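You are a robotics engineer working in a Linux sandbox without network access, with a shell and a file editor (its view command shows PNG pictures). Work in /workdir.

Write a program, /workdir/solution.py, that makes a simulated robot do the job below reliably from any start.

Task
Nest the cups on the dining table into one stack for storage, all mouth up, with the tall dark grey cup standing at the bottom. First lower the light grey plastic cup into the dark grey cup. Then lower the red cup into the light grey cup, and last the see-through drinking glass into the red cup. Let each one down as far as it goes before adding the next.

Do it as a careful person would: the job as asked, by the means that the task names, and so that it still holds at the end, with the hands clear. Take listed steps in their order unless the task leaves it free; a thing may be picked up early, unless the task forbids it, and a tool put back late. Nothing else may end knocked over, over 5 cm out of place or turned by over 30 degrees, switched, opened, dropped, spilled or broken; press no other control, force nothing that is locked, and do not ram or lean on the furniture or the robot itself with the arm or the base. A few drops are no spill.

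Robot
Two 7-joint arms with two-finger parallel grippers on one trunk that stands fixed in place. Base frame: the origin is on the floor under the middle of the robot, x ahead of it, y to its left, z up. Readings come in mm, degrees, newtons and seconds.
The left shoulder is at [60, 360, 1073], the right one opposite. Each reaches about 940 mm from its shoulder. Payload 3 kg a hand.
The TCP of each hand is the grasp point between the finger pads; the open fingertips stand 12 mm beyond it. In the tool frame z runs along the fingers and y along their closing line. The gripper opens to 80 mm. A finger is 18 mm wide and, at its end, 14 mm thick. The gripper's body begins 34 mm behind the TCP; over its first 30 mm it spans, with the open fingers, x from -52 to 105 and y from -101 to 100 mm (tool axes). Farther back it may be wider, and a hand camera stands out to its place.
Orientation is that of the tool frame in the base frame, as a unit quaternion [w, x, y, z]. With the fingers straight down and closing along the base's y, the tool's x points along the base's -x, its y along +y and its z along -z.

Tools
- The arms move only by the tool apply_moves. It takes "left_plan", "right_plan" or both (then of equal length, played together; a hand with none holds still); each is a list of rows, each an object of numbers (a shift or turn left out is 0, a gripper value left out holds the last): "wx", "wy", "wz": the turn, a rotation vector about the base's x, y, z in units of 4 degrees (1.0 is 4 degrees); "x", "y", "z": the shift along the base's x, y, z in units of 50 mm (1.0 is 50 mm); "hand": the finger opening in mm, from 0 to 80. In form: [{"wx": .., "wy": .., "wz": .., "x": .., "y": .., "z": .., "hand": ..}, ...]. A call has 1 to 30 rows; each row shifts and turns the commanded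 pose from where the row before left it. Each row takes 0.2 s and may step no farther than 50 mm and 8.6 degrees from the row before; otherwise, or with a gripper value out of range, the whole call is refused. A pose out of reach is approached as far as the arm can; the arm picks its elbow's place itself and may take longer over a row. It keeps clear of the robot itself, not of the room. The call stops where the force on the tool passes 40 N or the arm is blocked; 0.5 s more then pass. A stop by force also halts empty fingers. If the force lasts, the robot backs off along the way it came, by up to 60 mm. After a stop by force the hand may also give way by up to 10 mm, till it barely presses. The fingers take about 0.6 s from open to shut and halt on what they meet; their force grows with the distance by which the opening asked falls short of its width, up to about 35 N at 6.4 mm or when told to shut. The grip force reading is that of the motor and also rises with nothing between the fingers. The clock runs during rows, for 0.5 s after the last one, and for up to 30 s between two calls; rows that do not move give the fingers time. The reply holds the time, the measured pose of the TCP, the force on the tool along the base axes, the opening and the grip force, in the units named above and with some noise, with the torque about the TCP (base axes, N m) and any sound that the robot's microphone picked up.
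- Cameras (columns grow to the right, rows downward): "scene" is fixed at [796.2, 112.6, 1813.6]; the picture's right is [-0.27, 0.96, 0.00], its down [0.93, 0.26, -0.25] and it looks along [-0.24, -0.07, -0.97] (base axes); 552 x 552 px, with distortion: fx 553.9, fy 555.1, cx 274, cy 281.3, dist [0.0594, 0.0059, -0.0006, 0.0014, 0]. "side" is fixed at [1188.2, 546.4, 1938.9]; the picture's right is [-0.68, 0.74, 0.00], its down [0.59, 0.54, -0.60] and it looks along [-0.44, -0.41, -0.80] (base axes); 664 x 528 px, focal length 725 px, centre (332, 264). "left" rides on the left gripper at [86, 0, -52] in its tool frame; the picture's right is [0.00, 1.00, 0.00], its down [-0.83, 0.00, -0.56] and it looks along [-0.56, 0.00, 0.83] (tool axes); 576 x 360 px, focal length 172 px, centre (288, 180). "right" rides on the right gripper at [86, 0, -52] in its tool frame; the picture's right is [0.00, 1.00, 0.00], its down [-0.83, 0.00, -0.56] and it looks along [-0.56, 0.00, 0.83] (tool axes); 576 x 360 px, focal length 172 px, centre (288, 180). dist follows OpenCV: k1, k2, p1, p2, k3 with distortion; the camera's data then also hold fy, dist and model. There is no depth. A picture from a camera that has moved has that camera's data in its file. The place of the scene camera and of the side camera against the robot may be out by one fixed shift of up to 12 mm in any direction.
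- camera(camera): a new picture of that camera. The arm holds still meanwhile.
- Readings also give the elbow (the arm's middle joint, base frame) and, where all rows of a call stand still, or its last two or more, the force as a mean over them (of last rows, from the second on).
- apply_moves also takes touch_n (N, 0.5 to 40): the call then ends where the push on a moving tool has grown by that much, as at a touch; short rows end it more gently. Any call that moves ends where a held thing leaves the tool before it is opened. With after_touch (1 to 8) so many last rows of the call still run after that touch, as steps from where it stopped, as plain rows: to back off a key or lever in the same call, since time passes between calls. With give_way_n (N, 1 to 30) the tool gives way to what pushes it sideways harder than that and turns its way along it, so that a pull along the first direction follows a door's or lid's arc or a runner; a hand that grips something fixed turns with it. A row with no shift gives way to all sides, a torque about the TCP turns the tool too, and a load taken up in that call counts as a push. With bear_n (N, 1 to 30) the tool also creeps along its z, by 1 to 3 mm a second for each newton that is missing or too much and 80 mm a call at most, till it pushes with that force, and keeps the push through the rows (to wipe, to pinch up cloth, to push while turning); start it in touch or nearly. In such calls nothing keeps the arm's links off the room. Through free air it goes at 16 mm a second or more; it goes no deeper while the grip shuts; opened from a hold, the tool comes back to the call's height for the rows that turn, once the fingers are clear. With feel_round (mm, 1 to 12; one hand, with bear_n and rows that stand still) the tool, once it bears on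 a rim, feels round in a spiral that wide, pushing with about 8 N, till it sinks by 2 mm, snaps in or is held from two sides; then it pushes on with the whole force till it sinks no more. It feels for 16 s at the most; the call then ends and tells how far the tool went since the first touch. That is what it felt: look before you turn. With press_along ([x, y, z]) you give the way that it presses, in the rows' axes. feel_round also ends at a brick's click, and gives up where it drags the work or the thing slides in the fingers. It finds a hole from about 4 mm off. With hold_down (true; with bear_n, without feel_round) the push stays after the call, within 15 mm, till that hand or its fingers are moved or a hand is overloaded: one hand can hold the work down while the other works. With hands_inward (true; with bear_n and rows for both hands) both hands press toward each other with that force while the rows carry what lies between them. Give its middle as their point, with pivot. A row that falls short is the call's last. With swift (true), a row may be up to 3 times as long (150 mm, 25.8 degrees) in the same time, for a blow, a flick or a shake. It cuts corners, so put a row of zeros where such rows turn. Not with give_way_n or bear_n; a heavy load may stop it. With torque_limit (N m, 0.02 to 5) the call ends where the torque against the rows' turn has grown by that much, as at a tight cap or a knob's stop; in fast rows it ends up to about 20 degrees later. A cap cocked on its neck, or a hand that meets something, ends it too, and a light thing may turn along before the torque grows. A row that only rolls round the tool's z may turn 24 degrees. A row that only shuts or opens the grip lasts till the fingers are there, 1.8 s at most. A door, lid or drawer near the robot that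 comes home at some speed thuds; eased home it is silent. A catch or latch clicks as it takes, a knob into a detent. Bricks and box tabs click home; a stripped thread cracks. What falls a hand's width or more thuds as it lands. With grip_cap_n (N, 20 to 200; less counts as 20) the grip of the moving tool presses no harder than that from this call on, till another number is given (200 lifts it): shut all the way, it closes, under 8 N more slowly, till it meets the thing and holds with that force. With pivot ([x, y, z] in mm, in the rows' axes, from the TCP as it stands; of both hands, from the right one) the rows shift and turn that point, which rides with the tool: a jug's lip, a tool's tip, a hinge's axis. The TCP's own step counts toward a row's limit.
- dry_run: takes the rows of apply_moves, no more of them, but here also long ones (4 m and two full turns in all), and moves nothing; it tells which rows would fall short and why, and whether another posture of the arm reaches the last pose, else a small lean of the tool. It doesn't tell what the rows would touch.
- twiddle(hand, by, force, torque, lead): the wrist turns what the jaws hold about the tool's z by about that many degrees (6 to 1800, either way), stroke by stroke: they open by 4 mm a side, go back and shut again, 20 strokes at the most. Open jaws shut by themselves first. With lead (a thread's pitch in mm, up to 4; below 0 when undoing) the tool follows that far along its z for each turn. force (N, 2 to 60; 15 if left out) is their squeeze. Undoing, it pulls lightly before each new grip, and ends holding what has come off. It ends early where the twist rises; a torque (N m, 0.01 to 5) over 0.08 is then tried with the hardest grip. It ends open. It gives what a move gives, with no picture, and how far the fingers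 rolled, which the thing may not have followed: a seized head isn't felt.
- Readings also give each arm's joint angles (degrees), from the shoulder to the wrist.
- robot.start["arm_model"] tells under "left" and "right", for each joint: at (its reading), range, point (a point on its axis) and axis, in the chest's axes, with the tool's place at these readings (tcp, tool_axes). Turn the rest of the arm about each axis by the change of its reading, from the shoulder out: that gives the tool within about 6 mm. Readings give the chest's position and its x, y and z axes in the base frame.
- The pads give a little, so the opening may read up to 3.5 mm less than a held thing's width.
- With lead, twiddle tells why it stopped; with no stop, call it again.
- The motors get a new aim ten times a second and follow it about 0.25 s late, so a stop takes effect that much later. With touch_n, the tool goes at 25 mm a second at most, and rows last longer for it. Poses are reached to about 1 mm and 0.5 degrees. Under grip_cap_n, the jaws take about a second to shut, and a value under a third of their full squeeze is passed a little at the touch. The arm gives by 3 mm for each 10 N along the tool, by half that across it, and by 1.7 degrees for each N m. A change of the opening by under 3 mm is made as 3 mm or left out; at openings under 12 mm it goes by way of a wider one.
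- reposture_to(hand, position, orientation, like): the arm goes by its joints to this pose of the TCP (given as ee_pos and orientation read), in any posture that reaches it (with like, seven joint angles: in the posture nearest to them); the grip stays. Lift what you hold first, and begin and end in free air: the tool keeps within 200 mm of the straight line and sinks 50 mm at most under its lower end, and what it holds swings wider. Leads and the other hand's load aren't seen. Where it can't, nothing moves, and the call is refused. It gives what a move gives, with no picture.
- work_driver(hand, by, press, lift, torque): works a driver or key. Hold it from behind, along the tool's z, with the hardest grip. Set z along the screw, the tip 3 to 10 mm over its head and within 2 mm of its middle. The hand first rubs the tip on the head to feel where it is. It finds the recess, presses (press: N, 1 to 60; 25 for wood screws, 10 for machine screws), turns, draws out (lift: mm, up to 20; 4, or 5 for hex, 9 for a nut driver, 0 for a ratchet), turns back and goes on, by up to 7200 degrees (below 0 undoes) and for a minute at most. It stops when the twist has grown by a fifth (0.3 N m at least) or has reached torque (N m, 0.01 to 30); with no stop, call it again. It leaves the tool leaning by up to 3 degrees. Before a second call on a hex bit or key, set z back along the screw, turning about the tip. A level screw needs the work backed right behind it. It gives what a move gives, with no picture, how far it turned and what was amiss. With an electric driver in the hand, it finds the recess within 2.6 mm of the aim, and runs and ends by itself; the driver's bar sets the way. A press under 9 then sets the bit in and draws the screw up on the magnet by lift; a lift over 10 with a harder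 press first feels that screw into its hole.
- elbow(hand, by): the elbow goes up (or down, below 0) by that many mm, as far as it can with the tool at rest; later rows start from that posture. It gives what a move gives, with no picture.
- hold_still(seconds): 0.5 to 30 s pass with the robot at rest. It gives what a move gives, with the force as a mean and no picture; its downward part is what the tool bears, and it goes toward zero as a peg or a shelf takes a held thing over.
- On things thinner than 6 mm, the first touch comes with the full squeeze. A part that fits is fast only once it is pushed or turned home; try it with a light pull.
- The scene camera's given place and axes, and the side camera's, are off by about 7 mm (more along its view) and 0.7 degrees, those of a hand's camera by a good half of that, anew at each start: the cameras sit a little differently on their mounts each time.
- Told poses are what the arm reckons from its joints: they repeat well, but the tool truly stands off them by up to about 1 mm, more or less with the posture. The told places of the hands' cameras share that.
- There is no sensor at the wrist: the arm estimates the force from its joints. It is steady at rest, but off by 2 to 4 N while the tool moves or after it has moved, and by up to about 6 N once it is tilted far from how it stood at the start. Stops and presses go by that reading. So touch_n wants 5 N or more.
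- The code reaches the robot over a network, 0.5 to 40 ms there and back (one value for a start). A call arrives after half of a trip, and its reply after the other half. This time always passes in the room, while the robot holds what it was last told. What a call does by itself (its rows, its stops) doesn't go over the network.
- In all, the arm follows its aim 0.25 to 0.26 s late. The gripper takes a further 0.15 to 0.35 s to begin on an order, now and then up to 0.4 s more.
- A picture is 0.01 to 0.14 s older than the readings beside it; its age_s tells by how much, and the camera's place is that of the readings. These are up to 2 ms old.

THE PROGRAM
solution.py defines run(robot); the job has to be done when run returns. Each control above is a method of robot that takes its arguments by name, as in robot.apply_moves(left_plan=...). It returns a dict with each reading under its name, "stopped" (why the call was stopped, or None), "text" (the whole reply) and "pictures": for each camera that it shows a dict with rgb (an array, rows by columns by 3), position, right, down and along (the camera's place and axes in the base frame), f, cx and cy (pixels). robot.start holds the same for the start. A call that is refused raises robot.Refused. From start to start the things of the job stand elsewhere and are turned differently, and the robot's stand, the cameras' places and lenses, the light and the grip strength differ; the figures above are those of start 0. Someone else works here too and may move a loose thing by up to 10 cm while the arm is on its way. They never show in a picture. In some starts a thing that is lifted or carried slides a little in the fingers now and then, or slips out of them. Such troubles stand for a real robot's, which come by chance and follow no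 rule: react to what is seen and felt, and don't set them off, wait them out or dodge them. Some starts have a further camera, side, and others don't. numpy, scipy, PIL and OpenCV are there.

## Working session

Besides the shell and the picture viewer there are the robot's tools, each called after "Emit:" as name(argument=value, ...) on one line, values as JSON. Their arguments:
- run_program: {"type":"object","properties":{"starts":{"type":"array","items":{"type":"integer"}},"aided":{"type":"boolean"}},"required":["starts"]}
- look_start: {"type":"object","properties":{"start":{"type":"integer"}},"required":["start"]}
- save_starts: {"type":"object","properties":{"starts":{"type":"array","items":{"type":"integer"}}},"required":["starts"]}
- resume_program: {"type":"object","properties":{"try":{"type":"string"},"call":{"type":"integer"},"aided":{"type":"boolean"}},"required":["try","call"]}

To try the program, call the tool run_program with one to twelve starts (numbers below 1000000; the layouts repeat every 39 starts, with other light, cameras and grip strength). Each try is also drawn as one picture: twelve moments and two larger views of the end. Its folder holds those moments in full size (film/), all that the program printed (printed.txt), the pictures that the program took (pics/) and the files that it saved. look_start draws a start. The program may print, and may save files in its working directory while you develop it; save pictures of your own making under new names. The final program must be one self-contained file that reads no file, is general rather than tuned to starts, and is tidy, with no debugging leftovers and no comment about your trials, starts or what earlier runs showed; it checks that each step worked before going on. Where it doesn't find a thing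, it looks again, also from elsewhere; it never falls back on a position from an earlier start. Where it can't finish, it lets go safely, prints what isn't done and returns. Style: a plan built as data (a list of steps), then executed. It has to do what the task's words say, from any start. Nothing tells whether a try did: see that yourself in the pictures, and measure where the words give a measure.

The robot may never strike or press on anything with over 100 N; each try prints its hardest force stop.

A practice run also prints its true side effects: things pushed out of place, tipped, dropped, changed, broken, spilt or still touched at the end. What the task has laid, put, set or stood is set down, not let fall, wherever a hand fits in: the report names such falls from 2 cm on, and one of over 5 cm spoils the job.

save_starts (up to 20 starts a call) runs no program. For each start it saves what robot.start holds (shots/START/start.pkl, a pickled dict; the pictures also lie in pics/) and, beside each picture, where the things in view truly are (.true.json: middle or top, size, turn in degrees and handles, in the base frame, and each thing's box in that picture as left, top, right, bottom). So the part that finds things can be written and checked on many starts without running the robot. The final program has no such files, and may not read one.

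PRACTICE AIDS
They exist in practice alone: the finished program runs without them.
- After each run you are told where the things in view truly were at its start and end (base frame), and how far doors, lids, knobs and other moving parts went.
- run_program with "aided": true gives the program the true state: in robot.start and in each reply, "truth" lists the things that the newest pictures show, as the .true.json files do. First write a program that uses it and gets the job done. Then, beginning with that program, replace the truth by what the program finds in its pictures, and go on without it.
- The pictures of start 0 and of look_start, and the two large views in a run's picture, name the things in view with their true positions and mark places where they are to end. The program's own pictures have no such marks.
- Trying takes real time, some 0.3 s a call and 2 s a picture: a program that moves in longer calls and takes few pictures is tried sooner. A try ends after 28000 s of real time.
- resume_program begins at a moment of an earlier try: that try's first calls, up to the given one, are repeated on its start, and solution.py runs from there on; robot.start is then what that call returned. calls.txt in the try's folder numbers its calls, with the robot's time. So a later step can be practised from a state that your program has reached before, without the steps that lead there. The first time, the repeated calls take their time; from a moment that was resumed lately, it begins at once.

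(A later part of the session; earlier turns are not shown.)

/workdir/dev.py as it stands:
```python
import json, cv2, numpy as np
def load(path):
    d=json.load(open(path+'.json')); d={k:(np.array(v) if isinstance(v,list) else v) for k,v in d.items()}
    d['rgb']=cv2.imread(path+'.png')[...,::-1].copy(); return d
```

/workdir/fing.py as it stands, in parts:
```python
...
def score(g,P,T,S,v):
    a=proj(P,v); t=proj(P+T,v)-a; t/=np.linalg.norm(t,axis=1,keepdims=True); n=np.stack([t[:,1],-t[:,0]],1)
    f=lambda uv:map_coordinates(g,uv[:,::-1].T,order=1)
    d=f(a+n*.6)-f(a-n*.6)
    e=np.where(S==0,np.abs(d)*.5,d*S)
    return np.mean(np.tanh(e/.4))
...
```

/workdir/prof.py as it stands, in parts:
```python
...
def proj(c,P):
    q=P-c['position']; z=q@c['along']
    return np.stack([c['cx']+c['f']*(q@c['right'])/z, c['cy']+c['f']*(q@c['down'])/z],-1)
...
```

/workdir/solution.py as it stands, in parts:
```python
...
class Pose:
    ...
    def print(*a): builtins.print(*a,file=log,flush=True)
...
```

```bash
cd /workdir; cp solution.py aided1.py; cat > ds.py <<'E'
import re,glob,pickle,json,numpy as np
from dev import load
def run_pics(d):
    """pictures of an exploratory run with truth and tool state"""
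    files=[f[:-4] for f in sorted(glob.glob(d+'/pics/*.png')) if '/000_' not in f]
    out=[]; last=None; i=0
    for l in open(d+'/log.txt'):
        w=l.split()
        if len(w)>3 and w[1] in('l','r'):
            f=re.findall(r'\[[^\]]*\]',l); last=dict(tag=w[2],tcp=np.array(eval(f[0])),op=float(l.split(']')[2].split()[0]))
        if w and w[0]=='look':
            cur={m[0]:(np.array(eval(m[1]),float),int(m[2])) for m in re.findall(r'([LDRG])(\[[^\]]*\])t(\d+)',l)}
            assert files[i].endswith(w[1]); out.append(dict(last,file=files[i],cam=w[1],truth=cur)); i+=1
    return out
def start_truth(s):
    T={}
    for f in glob.glob(f'shots/{s}/pics/*.true.json'):
        for t in json.load(open(f))['things']:
            if 'size' in t and ('cup' in t['name'] or 'glass' in t['name']):
                T[{128:'D',108:'L',90:'R',105:'G'}[round(t['size'][2])]]=np.array(t['centre'][:2]+[t['foot_top_z'][1]])
    return T
E
cat > per.py <<'E'
from dataclasses import dataclass, replace
import cv2
import numpy as np
from scipy.spatial.transform import Rotation

UP = np.array([0.0, 0.0, 1.0])
MOUNT_PLACE = np.array([86.0, 0.0, -52.0])
MOUNT_AXES = np.array([[0, 1, 0], [-0.827, 0, -0.5622], [-0.5622, 0, 0.827]])

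@dataclass(frozen=True)
class Cup:
    name: str
    height: float
    mouth: float
    foot: float
    wall: float
    clear: bool = False
    @property
    def slope(self): return (self.mouth - self.foot) / self.height

DARK = Cup("D", 128, 41, 34, 2.5)
LIGHT = Cup("L", 108, 41, 33, 2.5)
RED = Cup("R", 90, 41.5, 32, 2.5)
GLASS = Cup("G", 105, 35, 34, 2.5, True)

def unit(v): return v / (np.linalg.norm(v, axis=-1, keepdims=True) + 1e-9)

def sample(image, uv):
    return cv2.remap(image, uv.astype(np.float32), None, cv2.INTER_LINEAR)

def maximise(score, spread, rounds, count=160):
    rng = np.random.default_rng(0)
    best, root = np.zeros(len(spread)), np.diag(spread).astype(float)
    for _ in range(rounds):
        trials = best + rng.normal(size=(count, len(spread))) @ root
        trials[0] = best
        elite = trials[np.argsort(-score(trials))[:count // 10]]
        moved = elite - best
        best = elite[:4].mean(0)
        root = np.linalg.cholesky(0.8 * moved.T @ moved / len(moved) + 0.1 * root.T @ root + 1e-9 * np.eye(len(spread))).T
    return best

PAD_EDGES = [((9, 8.8, 9.7), (9, 8.9, -4.5)), ((9, 8.9, -4.5), (-9, 11.2, -2.3)), ((9, 0, 9.7), (9, 8.8, 9.7))]
def pad_score(grey, opening, shifts):
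    ends = np.array(PAD_EDGES) + (0, opening / 2, 0)
    ends = np.concatenate([ends, ends[:, ::-1] * (1, -1, 1)])
    t = np.linspace(0.15, 0.85, 10)[:, None, None]
    points = (ends[:, 0] + t * (ends[:, 1] - ends[:, 0]))
    q = (points - MOUNT_PLACE) @ MOUNT_AXES.T - shifts[:, None, None, :3]
    z = (q[..., 0] + 1j * q[..., 1]) / q[..., 2] * np.exp(1j * np.radians(shifts[:, 3]))[:, None, None] * 172.2 + (287.5 + 179.5j)
    n = (z[:, -1:] - z[:, :1]) * -1j; n = 0.6 * n / abs(n)
    f = lambda w: sample(grey, np.stack([w.real, w.imag], -1).reshape(len(w), -1, 2))
    return np.tanh((f(z + n) - f(z - n)) / 0.4).mean(1)

def calibrate(shots):
    shift = np.zeros(4)
    for blur, spread in ((3.5, (3, 3, 5, 0.01)), (0.8, (1, 1, 1.5, 0.3))):
        greys = [(cv2.GaussianBlur(np.log(cv2.cvtColor(rgb, cv2.COLOR_RGB2GRAY) + np.float32(20)), (0, 0), blur), op) for rgb, op in shots]
        shift = shift + maximise(lambda t: sum(pad_score(g, op, shift + t) for g, op in greys) / len(greys) - 0.02 * (shift[3] + t[:, 3]) ** 2, spread, 8)
    return shift

class Picture:
    def __init__(self, shot, eye=None, axes=None):
        self.shot = shot
        self.eye = np.array(shot["position"]) if eye is None else eye
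        self.axes = np.array([shot["right"], shot["down"], shot["along"]]) if axes is None else axes
        self.lab = cv2.cvtColor(shot["rgb"].astype(np.float32) / 255, cv2.COLOR_RGB2Lab)
        smooth = cv2.GaussianBlur(self.lab, (0, 0), 0.6)
        gx, gy = (cv2.Sobel(smooth, cv2.CV_32F, *d, scale=1 / 8) for d in ((1, 0), (0, 1)))
        power = (gx * gx + gy * gy).sum(2)
        field = np.dstack([(gy * gy - gx * gx).sum(2), -2 * (gx * gy).sum(2)])
        field /= (0.5 * power + cv2.GaussianBlur(power, (0, 0), 2.0) + 2.0)[..., None]
        self.fields = {0: field}
    def field(self, blur):
        blur = round(blur * 2) / 2
        if blur not in self.fields: self.fields[blur] = cv2.GaussianBlur(self.fields[0], (0, 0), blur)
        return self.fields[blur]
    def project(self, points):
        s = self.shot
        q = (points - self.eye) @ self.axes.T
        depth = np.maximum(q[..., 2], 1.0)
        x, y = q[..., 0] / depth, q[..., 1] / depth
        if "dist" in s:
            k1, k2, p1, p2, k3 = s["dist"]
            r2 = x * x + y * y
            bulge = 1 + r2 * (k1 + r2 * (k2 + r2 * k3))
            x, y = (x * bulge + 2 * p1 * x * y + p2 * (r2 + 2 * x * x), y * bulge + p1 * (r2 + 2 * y * y) + 2 * p2 * x * y)
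        return np.stack([s["cx"] - 0.5 + s["f"] * x, s["cy"] - 0.5 + s.get("fy", s["f"]) * y], -1)

def hand_picture(shot, tcp, R, shift):
    axes = MOUNT_AXES @ R.T
    eye = tcp + R @ MOUNT_PLACE + shift[:3] @ axes
    return Picture(shot, eye, Rotation.from_euler('z', shift[3], degrees=True).as_matrix() @ axes)

def outline(cup, rims, axes, eye, shown=None, n=32):
    """points, directions, weights, part"""
    shown = cup.height if shown is None else shown
    a = axes[:, None]; sight = eye - rims[:, None]
    above = (sight * a).sum(-1, keepdims=True)
    radial = sight - above * a
    front = unit(radial); side = np.cross(a, front)
    cosine = (cup.mouth + cup.slope * above) / (np.linalg.norm(radial, axis=-1, keepdims=True) + 1e-9)
    graze = np.arccos(np.clip(cosine, -1, 1))
    parts = []
    def add(angle, radius, depth, lengthwise, weight):
        out = np.cos(angle) * front + np.sin(angle) * side
        points = rims[:, None] + out * radius - a * depth
        ways = a + cup.slope * out if lengthwise else np.cross(a, out)
        parts.append([np.broadcast_to(v, points.shape) for v in (points, ways, weight)])
    around = np.linspace(-np.pi, np.pi, n, endpoint=False)[None, :, None] + np.pi / n
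    add(around, cup.mouth, 0, False, 1.0 * ((above > 0) | (abs(around) < graze) | cup.clear))
    add(around, cup.mouth - cup.wall, 0, False, 1.0 * ((above > 0) | cup.clear))
    depth = np.linspace(0.08, 0.7 if cup.clear else 0.92, n // 3)[None, :, None] * shown
    for sign in (1, -1):
        add(sign * graze, cup.mouth - cup.slope * depth, depth, True, np.clip(graze * 1.5 - 0.4, 0, 1) * shown / cup.height)
    if shown == cup.height and not cup.clear:
        add(graze * np.linspace(-0.9, 0.9, n // 3)[None, :, None], cup.foot, cup.height, False, np.clip(graze * 1.5 - 0.4, 0, 1))
    points, ways, weights = (np.concatenate(v, 1) for v in zip(*parts))
    return points, ways, weights[..., 0]

def edge_support(pic, cup, rims, axes, blur, shown=None, n=32):
    points, ways, weights = outline(cup, rims, axes, pic.eye, shown, n)
    uv = pic.project(points)
    t = unit(pic.project(points + ways) - uv)
    f = sample(pic.field(blur), uv)
    match = f[..., 0] * (t[..., 0] ** 2 - t[..., 1] ** 2) + 2 * f[..., 1] * t[..., 0] * t[..., 1]
    return (match * weights).sum(1) / weights.sum(1)

def fit(pic, cup, rim, axis, shift, tilt, shown=None, blurs=(2.5, 0)):
    for blur in blurs:
        def moved(t): return rim + t[:, :3], Rotation.from_rotvec(t[:, 3:], degrees=True).apply(axis)
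        px = blur * pic.shot['f'] / np.linalg.norm(rim - pic.eye)
        t = maximise(lambda t: edge_support(pic, cup, *moved(t), px, shown, 48), np.r_[shift, tilt] * (1 if blur else 0.4), 8)
        rim, axis = (v[0] for v in moved(t[None]))
    return rim, axis, edge_support(pic, cup, rim[None], axis[None], 0, shown, 48)[0]
E
cat > t1.py <<'E'
from per import *; from ds import *; import time
np.set_printoptions(suppress=True,precision=1,linewidth=200)
data=[]
for d in sorted(glob.glob('runs/005_*')):
    P=run_pics(d); cal={}
    for a in ('left','right'):
        mine=[p for p in P if p['cam']==a and p['tag'] in('high','hover','away')]
        s0=load(d+f'/pics/000_{a}')['rgb']
        t=time.time(); c0=calibrate([(s0,80)]); dt=time.time()-t
        c1=[calibrate([(load(p['file'])['rgb'],p['op'])]) for p in mine[:4]]
        cal[a]=calibrate([(s0,80)]+[(load(p['file'])['rgb'],p['op']) for p in mine if p['op']>70])
        print(d[-7:],a,c0,cal[a],'|',*[f"{p['op']:.0f}{c-cal[a]}" for c,p in zip(c1,mine)])
    for p in P:
        if p['cam'] in cal:
            s=load(p['file']); R=np.array([s['right'],s['down'],s['along']]).T@MOUNT_AXES
            data.append(dict(p,R=R,shift=cal[p['cam']]))
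pickle.dump(data,open('data005.pkl','wb')); print(dt)
E
python3 t1.py
```

```text
_start1 left [-3.1 -1.2 -1.7  0. ] [-3.1 -1.2 -1.7  0. ] | 32[ 0.2 -0.2 -1.1 -0. ] 32[ 0.2 -0.3 -0.9 -0.1] 26[ 0.4 -0.2 -0.9 -0. ]
_start1 right [-4.6  1.9 -3.2  0.2] [-4.5  1.9 -3.3  0.3] | 32[-0.4 -1.1 -3.  -0.3] 32[ 0.1  1.3 -1.2 -0.2] 26[-0.5 -1.2 -3.7 -0.3] 80[ 0.1 -0.  -0.  -0. ]
start10 left [-1.3 -2.4  4.5  0.1] [-1.3 -2.4  4.5  0.1] | 32[ 0.2 -0.3 -1.4 -0.1] 32[ 0.2 -0.3 -1.5 -0.1] 32[ 0.2 -0.4 -1.5 -0. ] 32[ 0.2 -0.3 -1.4 -0.1]
start10 right [-3.   4.5  2.   0.2] [-3.   4.5  1.9  0.4] | 80[ 0.1 -0.1 -0.   0.1] 80[ 0.  -0.1 -0.1  0.1] 80[-0.  -0.  -0.   0.1]
_start2 left [ 2.2  4.3 -6.2 -0. ] [ 2.2  4.3 -6.2 -0. ] | 32[-0.  -0.2 -1.1  0.1] 32[ 0.  -0.2 -1.1  0. ] 26[-0.1  0.1  2.   0.1] 32[-0.  -0.2 -1.   0.1]
_start2 right [ 0.7 -0.7 -5.8  0. ] [ 0.8 -0.7 -5.7  0. ] | 80[ 0. -0.  0.  0.] 80[ 0.  0. -0. -0.] 80[-0. -0.  0.  0.]
start24 left [-2.2 -1.2 13.1 -0. ] [-2.2 -1.2 13.1 -0. ] | 32[-0.1  0.1 -1.   0. ] 32[-0.1  0.1 -1.   0. ] 32[-0.1  0.  -1.   0.1] 32[-1.   0.6 -0.9  1.3]
start24 right [ 4.1  1.  -2.4 -0. ] [ 4.1  1.  -2.4  0. ] | 80[ 0. -0. -0.  0.] 80[-0. -0.  0.  0.] 80[-0.  0.  0.  0.]
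_start3 left [ 0.3 -1.8  6.1 -0.1] [ 0.3 -1.8  6.1 -0.1] | 32[-0.1  0.1 -0.7  0.1] 32[ 0.1  0.  -0.7 -0.1] 26[-0.   0.5  1.2  0.1] 32[-0.   0.1 -0.6  0.1]
_start3 right [ 3.9 -5.7  1.1 -0.1] [ 3.8 -5.7  1.1 -0. ] | 80[-0.  -0.  -0.1  0. ] 80[-0.1  0.   0.   0. ] 80[-0.3  0.4  0.2  0.4]
start35 left [ 3.6  2.6 -4.  -0.2] [ 3.6  2.6 -4.  -0.2] | 32[ 0.1 -0.4 -1.8  0.3] 32[ 0.1 -0.4 -1.8  0.2] 26[-0.2 -0.3 -1.2  0.2] 32[-0.  -0.5 -1.8  0.2]
start35 right [ 1.4  2.5 -4.7  0. ] [ 1.6  2.4 -4.9 -0. ] | 80[ 0.  -0.  -0.1 -0. ] 80[ 0.  -0.  -0.1 -0. ] 80[-0.  0.  0.  0.]
_start4 left [-6.5  1.2  0.1  0.6] [-6.5  1.2  0.1  0.6] | 32[ 0.7 -0.2 -0.5 -0.4] 32[ 0.8 -0.2 -0.4 -0.5] 26[ 0.7 -0.2 -0.4 -0.4] 32[ 0.6 -0.3 -0.6 -0.4]
_start4 right [ 1.5 -0.5 -0.7  0.1] [ 1.6 -0.7 -0.9  0. ] | 80[ 0.  -0.1 -0.1 -0. ] 80[ 0.  -0.  -0.1 -0. ] 80[ 0. -0.  0. -0.]
_start5 left [-2.3 -2.2 -2.5  0.3] [-2.3 -2.2 -2.5  0.3] | 32[ 0.2 -0.2 -1.3 -0.1] 32[ 0.1 -0.3 -1.7 -0.1] 32[ 0.1 -0.2 -1.5 -0.1] 32[ 0.  -0.1 -1.2 -0.1]
_start5 right [ 1.7 -0.7  2.2  0.3] [ 1.7 -0.6  2.2  0.3] | 80[ 0. -0. -0.  0.] 80[ 0. -0. -0.  0.] 80[ 0. -0. -0.  0.]
_start6 left [ 0.7  2.4 -8.7 -0.3] [ 0.7  2.4 -8.7 -0.3] | 32[-0.1 -0.2 -1.5  0.3] 32[-0.1  1.6 -1.5  0.4] 32[-0.1 -0.2 -1.5  0.2] 32[-0.1 -0.2 -1.4  0.3]
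_start6 right [-2.1 -2.8 -2.   0.1] [-2.  -2.9 -1.9  0. ] | 80[-0. -0. -0. -0.] 80[ 0.   0.   0.1 -0. ] 80[ 0.1  0.   0.1 -0. ]
_start7 left [-4.5  0.   1.3 -0.3] [-4.5  0.   1.3 -0.3] | 32[ 0.2 -0.2 -1.3  0.1] 32[ 0.2 -0.2 -1.3  0.1] 32[ 0.2 -0.2 -1.3  0.1] 32[ 0.1 -0.2 -1.4  0.2]
_start7 right [ 0.5  1.   1.3 -0.1] [ 0.4  1.   1.3 -0. ] | 80[ 0.  -0.1 -0.  -0. ] 80[ 0.1  0.   0.1 -0.1] 80[-0.1 -0.1 -0.1 -0. ]
_start8 left [-3.7  2.   9.4  0.3] [-3.7  2.   9.4  0.3] | 32[ 0.4 -0.5 -1.2 -0.3] 32[ 0.5 -0.5 -1.2 -0.3] 26[ 0.6 -0.4 -0.7 -0.3] 32[ 0.5 -0.6 -1.4 -0.3]
_start8 right [-5.  -0.5  2.6  0.2] [-5.  -0.6  2.5  0.3] | 80[-0.1 -0.  -0.1  0.1] 80[-0.  0. -0.  0.] 80[ 0.1  0.   0.1 -0.1]
_start9 left [-2.3 -0.3  8.   0.3] [-2.3 -0.3  8.   0.3] | 32[ 0.2 -0.  -0.8 -0.1] 32[ 0.2 -0.  -0.8 -0.1] 26[ 0.3  0.2 -0.2 -0.1] 32[ 0.2 -0.1 -1.  -0.1]
_start9 right [-1.1 -0.3 -0.7 -0. ] [-1.1 -0.3 -0.6  0. ] | 80[-0.  0. -0.  0.] 80[ 0.1 -0.1  0.  -0.1] 80[ 0.   0.1  0.1 -0. ]
0.008910417556762695
```

```bash
cd /workdir && ls && cat aided1.py
```

```text
aided1.py
an1.py
an2.py
data005.pkl
dev.py
ds.py
fing.py
mont.py
per.py
pics
prof.py
runs
sh.py
shots
solution.py
start0
summ.py
t1.py
v
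from dataclasses import dataclass, replace
import numpy as np
from scipy.spatial.transform import Rotation

UP = np.array([0.0, 0.0, 1.0])
DOWN = Rotation.from_quat([0, 1, 0, 0])
SHOULDER = {"left": np.array([60.0, 360.0, 1073.0]), "right": np.array([60.0, -360.0, 1073.0])}
HANDED = {"left": -1, "right": 1}
TABLE=760

@dataclass(frozen=True)
class Cup:
    name: str
    height: float
    mouth: float
    foot: float
    wall: float
    grip_depth: float = 0.0
    @property
    def taper(self): return np.degrees(np.arctan2(self.mouth - self.foot, self.height))

DARK = Cup("dark", 128, 41, 34, 2.5)
LIGHT = Cup("light", 108, 41, 33, 2.5, 12)
RED = Cup("red", 90, 41.5, 32, 2.5, 10)
GLASS = Cup("glass", 105, 35, 33, 2.5, 12)

def turn(axis, degrees): return Rotation.from_euler(axis, degrees, degrees=True)
def azimuth(side, point):
    d = point - SHOULDER[side]
    return np.degrees(np.arctan2(d[1], d[0]))

@dataclass(frozen=True)
class Pose:
    at: np.ndarray
    yaw: float
    lean: Rotation
    @property
    def rotation(self): return turn("z", self.yaw) * self.lean * DOWN
    def shifted(self, by): return replace(self, at=self.at + by)
    def at_height(self, z): return self.shifted((z - self.at[2]) * UP)

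def wrist_of(side, pose):
    along = pose.rotation.apply(UP)
    flange = pose.at - 207 * along
    back = SHOULDER[side] - flange
    back -= (back @ along) * along
    return flange + 88 * back / np.linalg.norm(back)
def stretch(side, pose): return np.linalg.norm(wrist_of(side, pose) - SHOULDER[side])

def clearance(side, pose, opening, points):
    local = pose.rotation.inv().apply(points - pose.at)
    local[:, 1] = np.abs(local[:, 1])
    h = opening / 2
    boxes = [((-10, h, -8), (10, h + 15, 12)), ((-11, h, -34), (11, h + 27, -8)),
             ((-35, 0, -110), (35, 102, -34)), ((-55, 0, -290), (55, 55, -50)), ((35, 0, -110), (108, 30, -34))]
    gaps = [np.linalg.norm(np.maximum(np.maximum(lo - local, local - hi), 0), axis=1).min() for lo, hi in np.array(boxes, float)]
    w = wrist_of(side, pose)
    arm = w + np.linspace(-.1, .4, 8)[:, None] * (SHOULDER[side] - w)
    gaps.append(np.linalg.norm(points[:, None] - arm, axis=2).min() - 70)
    return min(gaps)

def column(rim, r):
    a = np.linspace(0, 2 * np.pi, 24, endpoint=False)
    ring = np.stack([np.cos(a), np.sin(a), 0 * a], 1) * r
    return np.concatenate([rim + ring - d * UP for d in np.arange(0, rim[2] - TABLE - 40, 15)])

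def grasp_pose(cup, rim, yaw, pitch, wall):
    depth = min(cup.grip_depth, (29 - cup.mouth * np.sin(np.radians(abs(pitch)))) / np.cos(np.radians(pitch)))
    out = wall * (cup.mouth - cup.wall / 2 - depth * np.tan(np.radians(cup.taper)))
    return Pose(rim + turn("z", yaw).apply([0, out, -depth]), yaw, turn("x", -wall * cup.taper) * turn("y", -pitch))

def run(robot):
    import builtins
    log=open('log.txt','w')
    def print(*a): builtins.print(*a,file=log,flush=True)
    st = {'r': robot.start}
    rims = {}
    def truth(r, tag=None):
        s = ''
        for t in r.get('truth', []):
            if 'size' in t and ('cup' in t['name'] or 'glass' in t['name']):
                c = {128: DARK, 108: LIGHT, 90: RED, 105: GLASS}[round(max(t['size']))]
                rims[c] = np.array(t['centre']) + UP * c.height / 2
                st.setdefault('tilt',{})[c]=t['tilt']
                s += f" {c.name[0].upper()}{[int(v) for v in rims[c]]}t{t['tilt']}"
        return s
    def pose(a):
        r = st['r']; q = r[a + '_orientation']; R = Rotation.from_quat([*q[1:], q[0]]); at = np.array(r[a + '_ee_pos'])
        y = R.apply([0, 1, 0]); yaw = np.degrees(np.arctan2(-y[0], y[1]))
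        mid = azimuth(a, at) + 45 * HANDED[a]
        yaw = mid + (yaw - mid + 180) % 360 - 180
        return Pose(at, yaw, turn('z', -yaw) * R * DOWN.inv())
    def rows(p0, ways, step):
        out = []
        for p1 in ways:
            tilt = (p1.lean * p0.lean.inv()).as_rotvec()
            ang = abs(p1.yaw - p0.yaw) + np.degrees(np.linalg.norm(tilt))
            n = int(np.ceil(max(np.linalg.norm(p1.at - p0.at) / step, ang / (step / 5), 1e-3)))
            last = p0
            for t in np.arange(1, n + 1) / n:
                p = Pose(p0.at + t * (p1.at - p0.at), p0.yaw + t * (p1.yaw - p0.yaw), Rotation.from_rotvec(t * tilt) * p0.lean)
                d = (p.at - last.at) / 50; w = (p.rotation * last.rotation.inv()).as_rotvec(degrees=True) / 4
                out.append(dict(zip(('x', 'y', 'z', 'wx', 'wy', 'wz'), map(float, (*d, *w))))); last = p
            p0 = p1
        return out
    def call(a, rs, tag='', **k):
        r = robot.apply_moves(**{a + '_plan': rs}, **k); st['r'] = r
        extra = [l for l in r['text'].split('\n') if not l.startswith(('left', 'right', 'chest', 'time'))]
        print(f"{r['time_s']:6.1f}", a[0], tag, r[a + '_ee_pos'], r[a + '_ft_force'], r[a + '_opening'], r[a + '_gripper_force'], (r['stopped'] or '')[:70], truth(r), [e for e in extra if 'stopped' not in e] or '')
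        return r
    def go(a, ways, step=40, tag='', hand=None, **k):
        rs = rows(pose(a), ways, step)
        if hand is not None: rs[0]['hand'] = hand
        for i in range(0, len(rs), 30):
            r = call(a, rs[i:i + 30], tag, **k)
            if r['stopped']: break
        e = np.linalg.norm(pose(a).at - ways[-1].at)
        if e > 3 and not r['stopped']: print('   short', round(e, 1), r[a + '_joint angles'])
        return r
    def look(*cams):
        for c in cams: print('       look', c, truth(robot.camera(camera=c)))
    def pulled(a, p):
        d = (p.at - SHOULDER[a]) * (1, 1, 0); n = np.linalg.norm(d)
        return p.shifted(-d / n * max(0, n - 620))
    def route(a, goal, z):
        p = pose(a); top = p.at_height(max(z, p.at[2])); over = goal.at_height(max(z, goal.at[2]))
        return [top, pulled(a, top), pulled(a, over), over, goal] if abs(goal.yaw - p.yaw) > 40 else [top, over, goal]
    def park(a):
        yaw = -25 * HANDED[a]
        go(a, route(a, Pose(SHOULDER[a] + turn('z', yaw).apply([400, 0, 110]), yaw, Rotation.identity()), top() + 70), tag='park')
    def top(): return max(r[2] for r in rims.values())
    def strain(a, p):
        s = stretch(a, p); swing = (p.yaw - azimuth(a, p.at)) * HANDED[a]
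        if s > 712 or s < 260 or not -100 < swing < 192: return np.inf
        return max(0, s - 650) ** 2 / 500 + abs(swing - 20) / 150
    def carried(g, rim, target, yaw):
        return Pose(target + turn('z', yaw - g.yaw).apply(g.at - rim), yaw, g.lean)
    def choose(cup, into, arms):
        pts = np.concatenate([column(r, c.mouth) for c, r in rims.items() if c != cup]); out = []
        seat = rims[into] + 40 * UP; over = rims[into] + (cup.height + 25) * UP
        for a in arms:
            for swing in range(-90, 181, 15):
                for pitch in (0, 10, -10, 20, -20, -30, -38, -45) if cup == GLASS else (0, 10, -10, 20, -20, -30):
                    for wall in (0,) if cup == GLASS else (1, -1):
                        g = grasp_pose(cup, rims[cup], azimuth(a, rims[cup]) + swing * HANDED[a], pitch, wall)
                        cost = max(strain(a, g), strain(a, g.shifted((over[2] - rims[cup][2]) * UP))) + abs(pitch + 3) / 10
                        if cost > 50: continue
                        gap = clearance(a, g, 80 if cup == GLASS else 32, pts)
                        if gap < 5: continue
                        cost += max(0, 35 - gap) ** 2 / 120
                        c2, yaw = min((max(strain(a, carried(g, rims[cup], t, y)) for t in (seat, over)) + abs(y - g.yaw) / 200, y) for y in (g.yaw, azimuth(a, seat) + swing * HANDED[a]))
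                        out.append((cost + c2, a, swing, pitch, wall, gap, g, yaw))
        out.sort(key=lambda o: o[0])
        for o in out[:12]:
            if st.get('last') not in (None,o[1]): park(st['last'])
            st['last']=o[1]
            a, g, yaw = o[1], o[6], o[7]; hi = g.shifted((over[2] - rims[cup][2]) * UP)
            rs = rows(pose(a), route(a, g, top() + 70) + [hi, carried(g, rims[cup], over, yaw), carried(g, rims[cup], seat, yaw)], 200)
            d = robot.dry_run(**{a + '_plan': rs})
            print('   choice', np.round(o[0], 1), o[1:5], round(o[5]), round(stretch(a, g)), round(stretch(a, hi)), round(stretch(a, carried(g, rims[cup], over, yaw))), d['text'][:200])
            if 'fall short' not in d['text'] or 'no row' in d['text']: return a, g, yaw
        raise RuntimeError('no grasp')
    print(truth(robot.start))
    park('left'); park('right'); last = None
    for cup, into in ((LIGHT, DARK), (RED, LIGHT), (GLASS, RED)):
      for attempt in range(3):
        if st.get('tilt',{}).get(cup,0)>20: look('scene'); builtins.print('TIPPED',cup.name); return
        for k in range(4):
            was = rims[cup].copy()
            a, g, yaw = choose(cup, into, ('left', 'right'))
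            last = a
            go(a, route(a, g.at_height(top() + 70), top() + 70), tag='high', hand=80 if cup == GLASS else 32); look(a)
            if np.linalg.norm(rims[cup] - was) > 3: continue
            go(a, [g.shifted(50 * UP)], 25, tag='hover'); look(a)
            if np.linalg.norm(rims[cup] - was) < 3: break
        go(a, [g], 10, tag='down', touch_n=6)
        call(a, [dict(hand=0)], 'shut', grip_cap_n=200)
        go(a, [g.shifted(20 * UP)], 10, tag='lift20'); look(a)
        over = rims[into] + (cup.height + 25) * UP
        go(a, [g.shifted((over[2] - was[2]) * UP)], 25, tag='lift'); look(a)
        if abs(rims[cup][2] - over[2]) > 40: call(a, [dict(hand=32)]); look('scene'); continue
        for k in range(3):
            t = rims[into].copy()
            here = pose(a); go(a, [carried(here, rims[cup], t + (cup.height + 25) * UP, yaw)], 25, tag='carry'); look(a)
            if np.linalg.norm((rims[into] - rims[cup])[:2]) < 2.5 or abs(rims[cup][2] - over[2]) > 40: break
        if abs(rims[cup][2] - over[2]) > 40: call(a, [dict(hand=32)]); look('scene'); continue
        go(a, [pose(a).shifted(-50 * UP)], 10, tag='enter', touch_n=6); look(a)
        r = call(a, [dict(z=-2 / 50)] * 30, 'seat', touch_n=6)
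        for k in range(10):
            r=call(a, [dict(z=-2/50),{},{},{}], 'push')
            if r[a+'_ft_force'][2]>12: break
        call(a,[dict(z=2.5/50),{}],'ease'); look(a)
        call(a, [dict(hand=80 if cup == GLASS else 26)], 'open')
        go(a, [pose(a).shifted(55 * UP)], 15, tag='away'); look(a)
        break
      if rims[cup][2]<900: return
    park(last); look('scene')
```

```bash
cd /workdir && cat per.py && cat ds.py dev.py mont.py sh.py && ls runs shots | head -80
```

```text
from dataclasses import dataclass, replace
import cv2
import numpy as np
from scipy.spatial.transform import Rotation

UP = np.array([0.0, 0.0, 1.0])
MOUNT_PLACE = np.array([86.0, 0.0, -52.0])
MOUNT_AXES = np.array([[0, 1, 0], [-0.827, 0, -0.5622], [-0.5622, 0, 0.827]])

@dataclass(frozen=True)
class Cup:
    name: str
    height: float
    mouth: float
    foot: float
    wall: float
    clear: bool = False
    @property
    def slope(self): return (self.mouth - self.foot) / self.height

DARK = Cup("D", 128, 41, 34, 2.5)
LIGHT = Cup("L", 108, 41, 33, 2.5)
RED = Cup("R", 90, 41.5, 32, 2.5)
GLASS = Cup("G", 105, 35, 34, 2.5, True)

def unit(v): return v / (np.linalg.norm(v, axis=-1, keepdims=True) + 1e-9)

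def sample(image, uv):
    return cv2.remap(image, uv.astype(np.float32), None, cv2.INTER_LINEAR)

def maximise(score, spread, rounds, count=160):
    rng = np.random.default_rng(0)
    best, root = np.zeros(len(spread)), np.diag(spread).astype(float)
    for _ in range(rounds):
        trials = best + rng.normal(size=(count, len(spread))) @ root
        trials[0] = best
        elite = trials[np.argsort(-score(trials))[:count // 10]]
        moved = elite - best
        best = elite[:4].mean(0)
        root = np.linalg.cholesky(0.8 * moved.T @ moved / len(moved) + 0.1 * root.T @ root + 1e-9 * np.eye(len(spread))).T
    return best

PAD_EDGES = [((9, 8.8, 9.7), (9, 8.9, -4.5)), ((9, 8.9, -4.5), (-9, 11.2, -2.3)), ((9, 0, 9.7), (9, 8.8, 9.7))]
def pad_score(grey, opening, shifts):
    ends = np.array(PAD_EDGES) + (0, opening / 2, 0)
    ends = np.concatenate([ends, ends[:, ::-1] * (1, -1, 1)])
    t = np.linspace(0.15, 0.85, 10)[:, None, None]
    points = (ends[:, 0] + t * (ends[:, 1] - ends[:, 0]))
    q = (points - MOUNT_PLACE) @ MOUNT_AXES.T - shifts[:, None, None, :3]
    z = (q[..., 0] + 1j * q[..., 1]) / q[..., 2] * np.exp(1j * np.radians(shifts[:, 3]))[:, None, None] * 172.2 + (287.5 + 179.5j)
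    n = (z[:, -1:] - z[:, :1]) * -1j; n = 0.6 * n / abs(n)
    f = lambda w: sample(grey, np.stack([w.real, w.imag], -1).reshape(len(w), -1, 2))
    return np.tanh((f(z + n) - f(z - n)) / 0.4).mean(1)

def calibrate(shots):
    shift = np.zeros(4)
    for blur, spread in ((3.5, (3, 3, 5, 0.01)), (0.8, (1, 1, 1.5, 0.3))):
        greys = [(cv2.GaussianBlur(np.log(cv2.cvtColor(rgb, cv2.COLOR_RGB2GRAY) + np.float32(20)), (0, 0), blur), op) for rgb, op in shots]
        shift = shift + maximise(lambda t: sum(pad_score(g, op, shift + t) for g, op in greys) / len(greys) - 0.02 * (shift[3] + t[:, 3]) ** 2, spread, 8)
    return shift

class Picture:
    def __init__(self, shot, eye=None, axes=None):
        self.shot = shot
        self.eye = np.array(shot["position"]) if eye is None else eye
        self.axes = np.array([shot["right"], shot["down"], shot["along"]]) if axes is None else axes
        self.lab = cv2.cvtColor(shot["rgb"].astype(np.float32) / 255, cv2.COLOR_RGB2Lab)
        smooth = cv2.GaussianBlur(self.lab, (0, 0), 0.6)
        gx, gy = (cv2.Sobel(smooth, cv2.CV_32F, *d, scale=1 / 8) for d in ((1, 0), (0, 1)))
        power = (gx * gx + gy * gy).sum(2)
        field = np.dstack([(gy * gy - gx * gx).sum(2), -2 * (gx * gy).sum(2)])
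        field /= (0.5 * power + cv2.GaussianBlur(power, (0, 0), 2.0) + 2.0)[..., None]
        self.fields = {0: field}
    def field(self, blur):
        blur = round(blur * 2) / 2
        if blur not in self.fields: self.fields[blur] = cv2.GaussianBlur(self.fields[0], (0, 0), blur)
        return self.fields[blur]
    def project(self, points):
        s = self.shot
        q = (points - self.eye) @ self.axes.T
        depth = np.maximum(q[..., 2], 1.0)
        x, y = q[..., 0] / depth, q[..., 1] / depth
        if "dist" in s:
            k1, k2, p1, p2, k3 = s["dist"]
            r2 = x * x + y * y
            bulge = 1 + r2 * (k1 + r2 * (k2 + r2 * k3))
            x, y = (x * bulge + 2 * p1 * x * y + p2 * (r2 + 2 * x * x), y * bulge + p1 * (r2 + 2 * y * y) + 2 * p2 * x * y)
        return np.stack([s["cx"] - 0.5 + s["f"] * x, s["cy"] - 0.5 + s.get("fy", s["f"]) * y], -1)

def hand_picture(shot, tcp, R, shift):
    axes = MOUNT_AXES @ R.T
    eye = tcp + R @ MOUNT_PLACE + shift[:3] @ axes
    return Picture(shot, eye, Rotation.from_euler('z', shift[3], degrees=True).as_matrix() @ axes)

def outline(cup, rims, axes, eye, shown=None, n=32):
    """points, directions, weights, part"""
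    shown = cup.height if shown is None else shown
    a = axes[:, None]; sight = eye - rims[:, None]
    above = (sight * a).sum(-1, keepdims=True)
    radial = sight - above * a
    front = unit(radial); side = np.cross(a, front)
    cosine = (cup.mouth + cup.slope * above) / (np.linalg.norm(radial, axis=-1, keepdims=True) + 1e-9)
    graze = np.arccos(np.clip(cosine, -1, 1))
    parts = []
    def add(angle, radius, depth, lengthwise, weight):
        out = np.cos(angle) * front + np.sin(angle) * side
        points = rims[:, None] + out * radius - a * depth
        ways = a + cup.slope * out if lengthwise else np.cross(a, out)
        parts.append([np.broadcast_to(v, points.shape) for v in (points, ways, weight)])
    around = np.linspace(-np.pi, np.pi, n, endpoint=False)[None, :, None] + np.pi / n
    add(around, cup.mouth, 0, False, 1.0 * ((above > 0) | (abs(around) < graze) | cup.clear))
    add(around, cup.mouth - cup.wall, 0, False, 1.0 * ((above > 0) | cup.clear))
    depth = np.linspace(0.08, 0.7 if cup.clear else 0.92, n // 3)[None, :, None] * shown
    for sign in (1, -1):
        add(sign * graze, cup.mouth - cup.slope * depth, depth, True, np.clip(graze * 1.5 - 0.4, 0, 1) * shown / cup.height)
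    if shown == cup.height and not cup.clear:
        add(graze * np.linspace(-0.9, 0.9, n // 3)[None, :, None], cup.foot, cup.height, False, np.clip(graze * 1.5 - 0.4, 0, 1))
    points, ways, weights = (np.concatenate(v, 1) for v in zip(*parts))
    return points, ways, weights[..., 0]

def edge_support(pic, cup, rims, axes, blur, shown=None, n=32):
    points, ways, weights = outline(cup, rims, axes, pic.eye, shown, n)
    uv = pic.project(points)
    t = unit(pic.project(points + ways) - uv)
    f = sample(pic.field(blur), uv)
    match = f[..., 0] * (t[..., 0] ** 2 - t[..., 1] ** 2) + 2 * f[..., 1] * t[..., 0] * t[..., 1]
    return (match * weights).sum(1) / weights.sum(1)

def fit(pic, cup, rim, axis, shift, tilt, shown=None, blurs=(2.5, 0)):
    for blur in blurs:
        def moved(t): return rim + t[:, :3], Rotation.from_rotvec(t[:, 3:], degrees=True).apply(axis)
        px = blur * pic.shot['f'] / np.linalg.norm(rim - pic.eye)
        t = maximise(lambda t: edge_support(pic, cup, *moved(t), px, shown, 48), np.r_[shift, tilt] * (1 if blur else 0.4), 8)
        rim, axis = (v[0] for v in moved(t[None]))
    return rim, axis, edge_support(pic, cup, rim[None], axis[None], 0, shown, 48)[0]
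import re,glob,pickle,json,numpy as np
from dev import load
def run_pics(d):
    """pictures of an exploratory run with truth and tool state"""
    files=[f[:-4] for f in sorted(glob.glob(d+'/pics/*.png')) if '/000_' not in f]
    out=[]; last=None; i=0
    for l in open(d+'/log.txt'):
        w=l.split()
        if len(w)>3 and w[1] in('l','r'):
            f=re.findall(r'\[[^\]]*\]',l); last=dict(tag=w[2],tcp=np.array(eval(f[0])),op=float(l.split(']')[2].split()[0]))
        if w and w[0]=='look':
            cur={m[0]:(np.array(eval(m[1]),float),int(m[2])) for m in re.findall(r'([LDRG])(\[[^\]]*\])t(\d+)',l)}
            assert files[i].endswith(w[1]); out.append(dict(last,file=files[i],cam=w[1],truth=cur)); i+=1
    return out
def start_truth(s):
    T={}
    for f in glob.glob(f'shots/{s}/pics/*.true.json'):
        for t in json.load(open(f))['things']:
            if 'size' in t and ('cup' in t['name'] or 'glass' in t['name']):
                T[{128:'D',108:'L',90:'R',105:'G'}[round(t['size'][2])]]=np.array(t['centre'][:2]+[t['foot_top_z'][1]])
    return T
import json, cv2, numpy as np
def load(path):
    d=json.load(open(path+'.json')); d={k:(np.array(v) if isinstance(v,list) else v) for k,v in d.items()}
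    d['rgb']=cv2.imread(path+'.png')[...,::-1].copy(); return d
import pickle, numpy as np, cv2, sys
def sheet(ims, cols, name, scale=1):
    h=max(i.shape[0] for i in ims); w=max(i.shape[1] for i in ims)
    rows=(len(ims)+cols-1)//cols
    S=np.zeros((rows*h,cols*w,3),np.uint8)
    for k,i in enumerate(ims): S[k//cols*h:k//cols*h+i.shape[0],k%cols*w:k%cols*w+i.shape[1]]=i
    if scale!=1: S=cv2.resize(S,None,fx=scale,fy=scale,interpolation=cv2.INTER_AREA if scale<1 else cv2.INTER_CUBIC)
    cv2.imwrite(name,S[...,::-1])
if __name__=='__main__':
    ims=[]
    for s in [1,3,4,6,9,14,18,21,23,26,28,35]:
        d=pickle.load(open(f'shots/{s}/start.pkl','rb'))
        im=d['pictures']['scene']['rgb'].copy(); cv2.putText(im,str(s),(5,25),0,0.9,(255,0,0),2); ims.append(im)
    sheet(ims,4,'v/scenes.png',0.85)
    d=pickle.load(open(f'shots/0/start.pkl','rb'))
    sheet([cv2.resize(d['pictures']['side']['rgb'][240:500,180:480],None,fx=4,fy=4,interpolation=cv2.INTER_CUBIC)],1,'v/side0.png')
import sys, cv2, glob
from mont import sheet
d=sys.argv[1]; names=sys.argv[4:]
ims=[]
for n in names:
    for f in sorted(glob.glob(f'{d}/pics/{n}*.png')):
        im=cv2.imread(f)[...,::-1].copy(); cv2.putText(im,f.split('/')[-1][:-4],(5,im.shape[0]-8),0,0.6,(255,0,0),2); ims.append(im)
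sheet(ims,int(sys.argv[2]),'v/s.png',float(sys.argv[3]))
runs:
003_start0
004_start0
004_start21
004_start24
005_start1
005_start10
005_start2
005_start24
005_start3
005_start35
005_start4
005_start5
005_start6
005_start7
005_start8
005_start9

shots:
0
1
10
11
12
13
14
15
16
17
18
19
2
20
21
22
23
24
25
26
27
28
29
3
30
31
32
33
34
35
36
37
38
39
4
5
6
7
8
9
```

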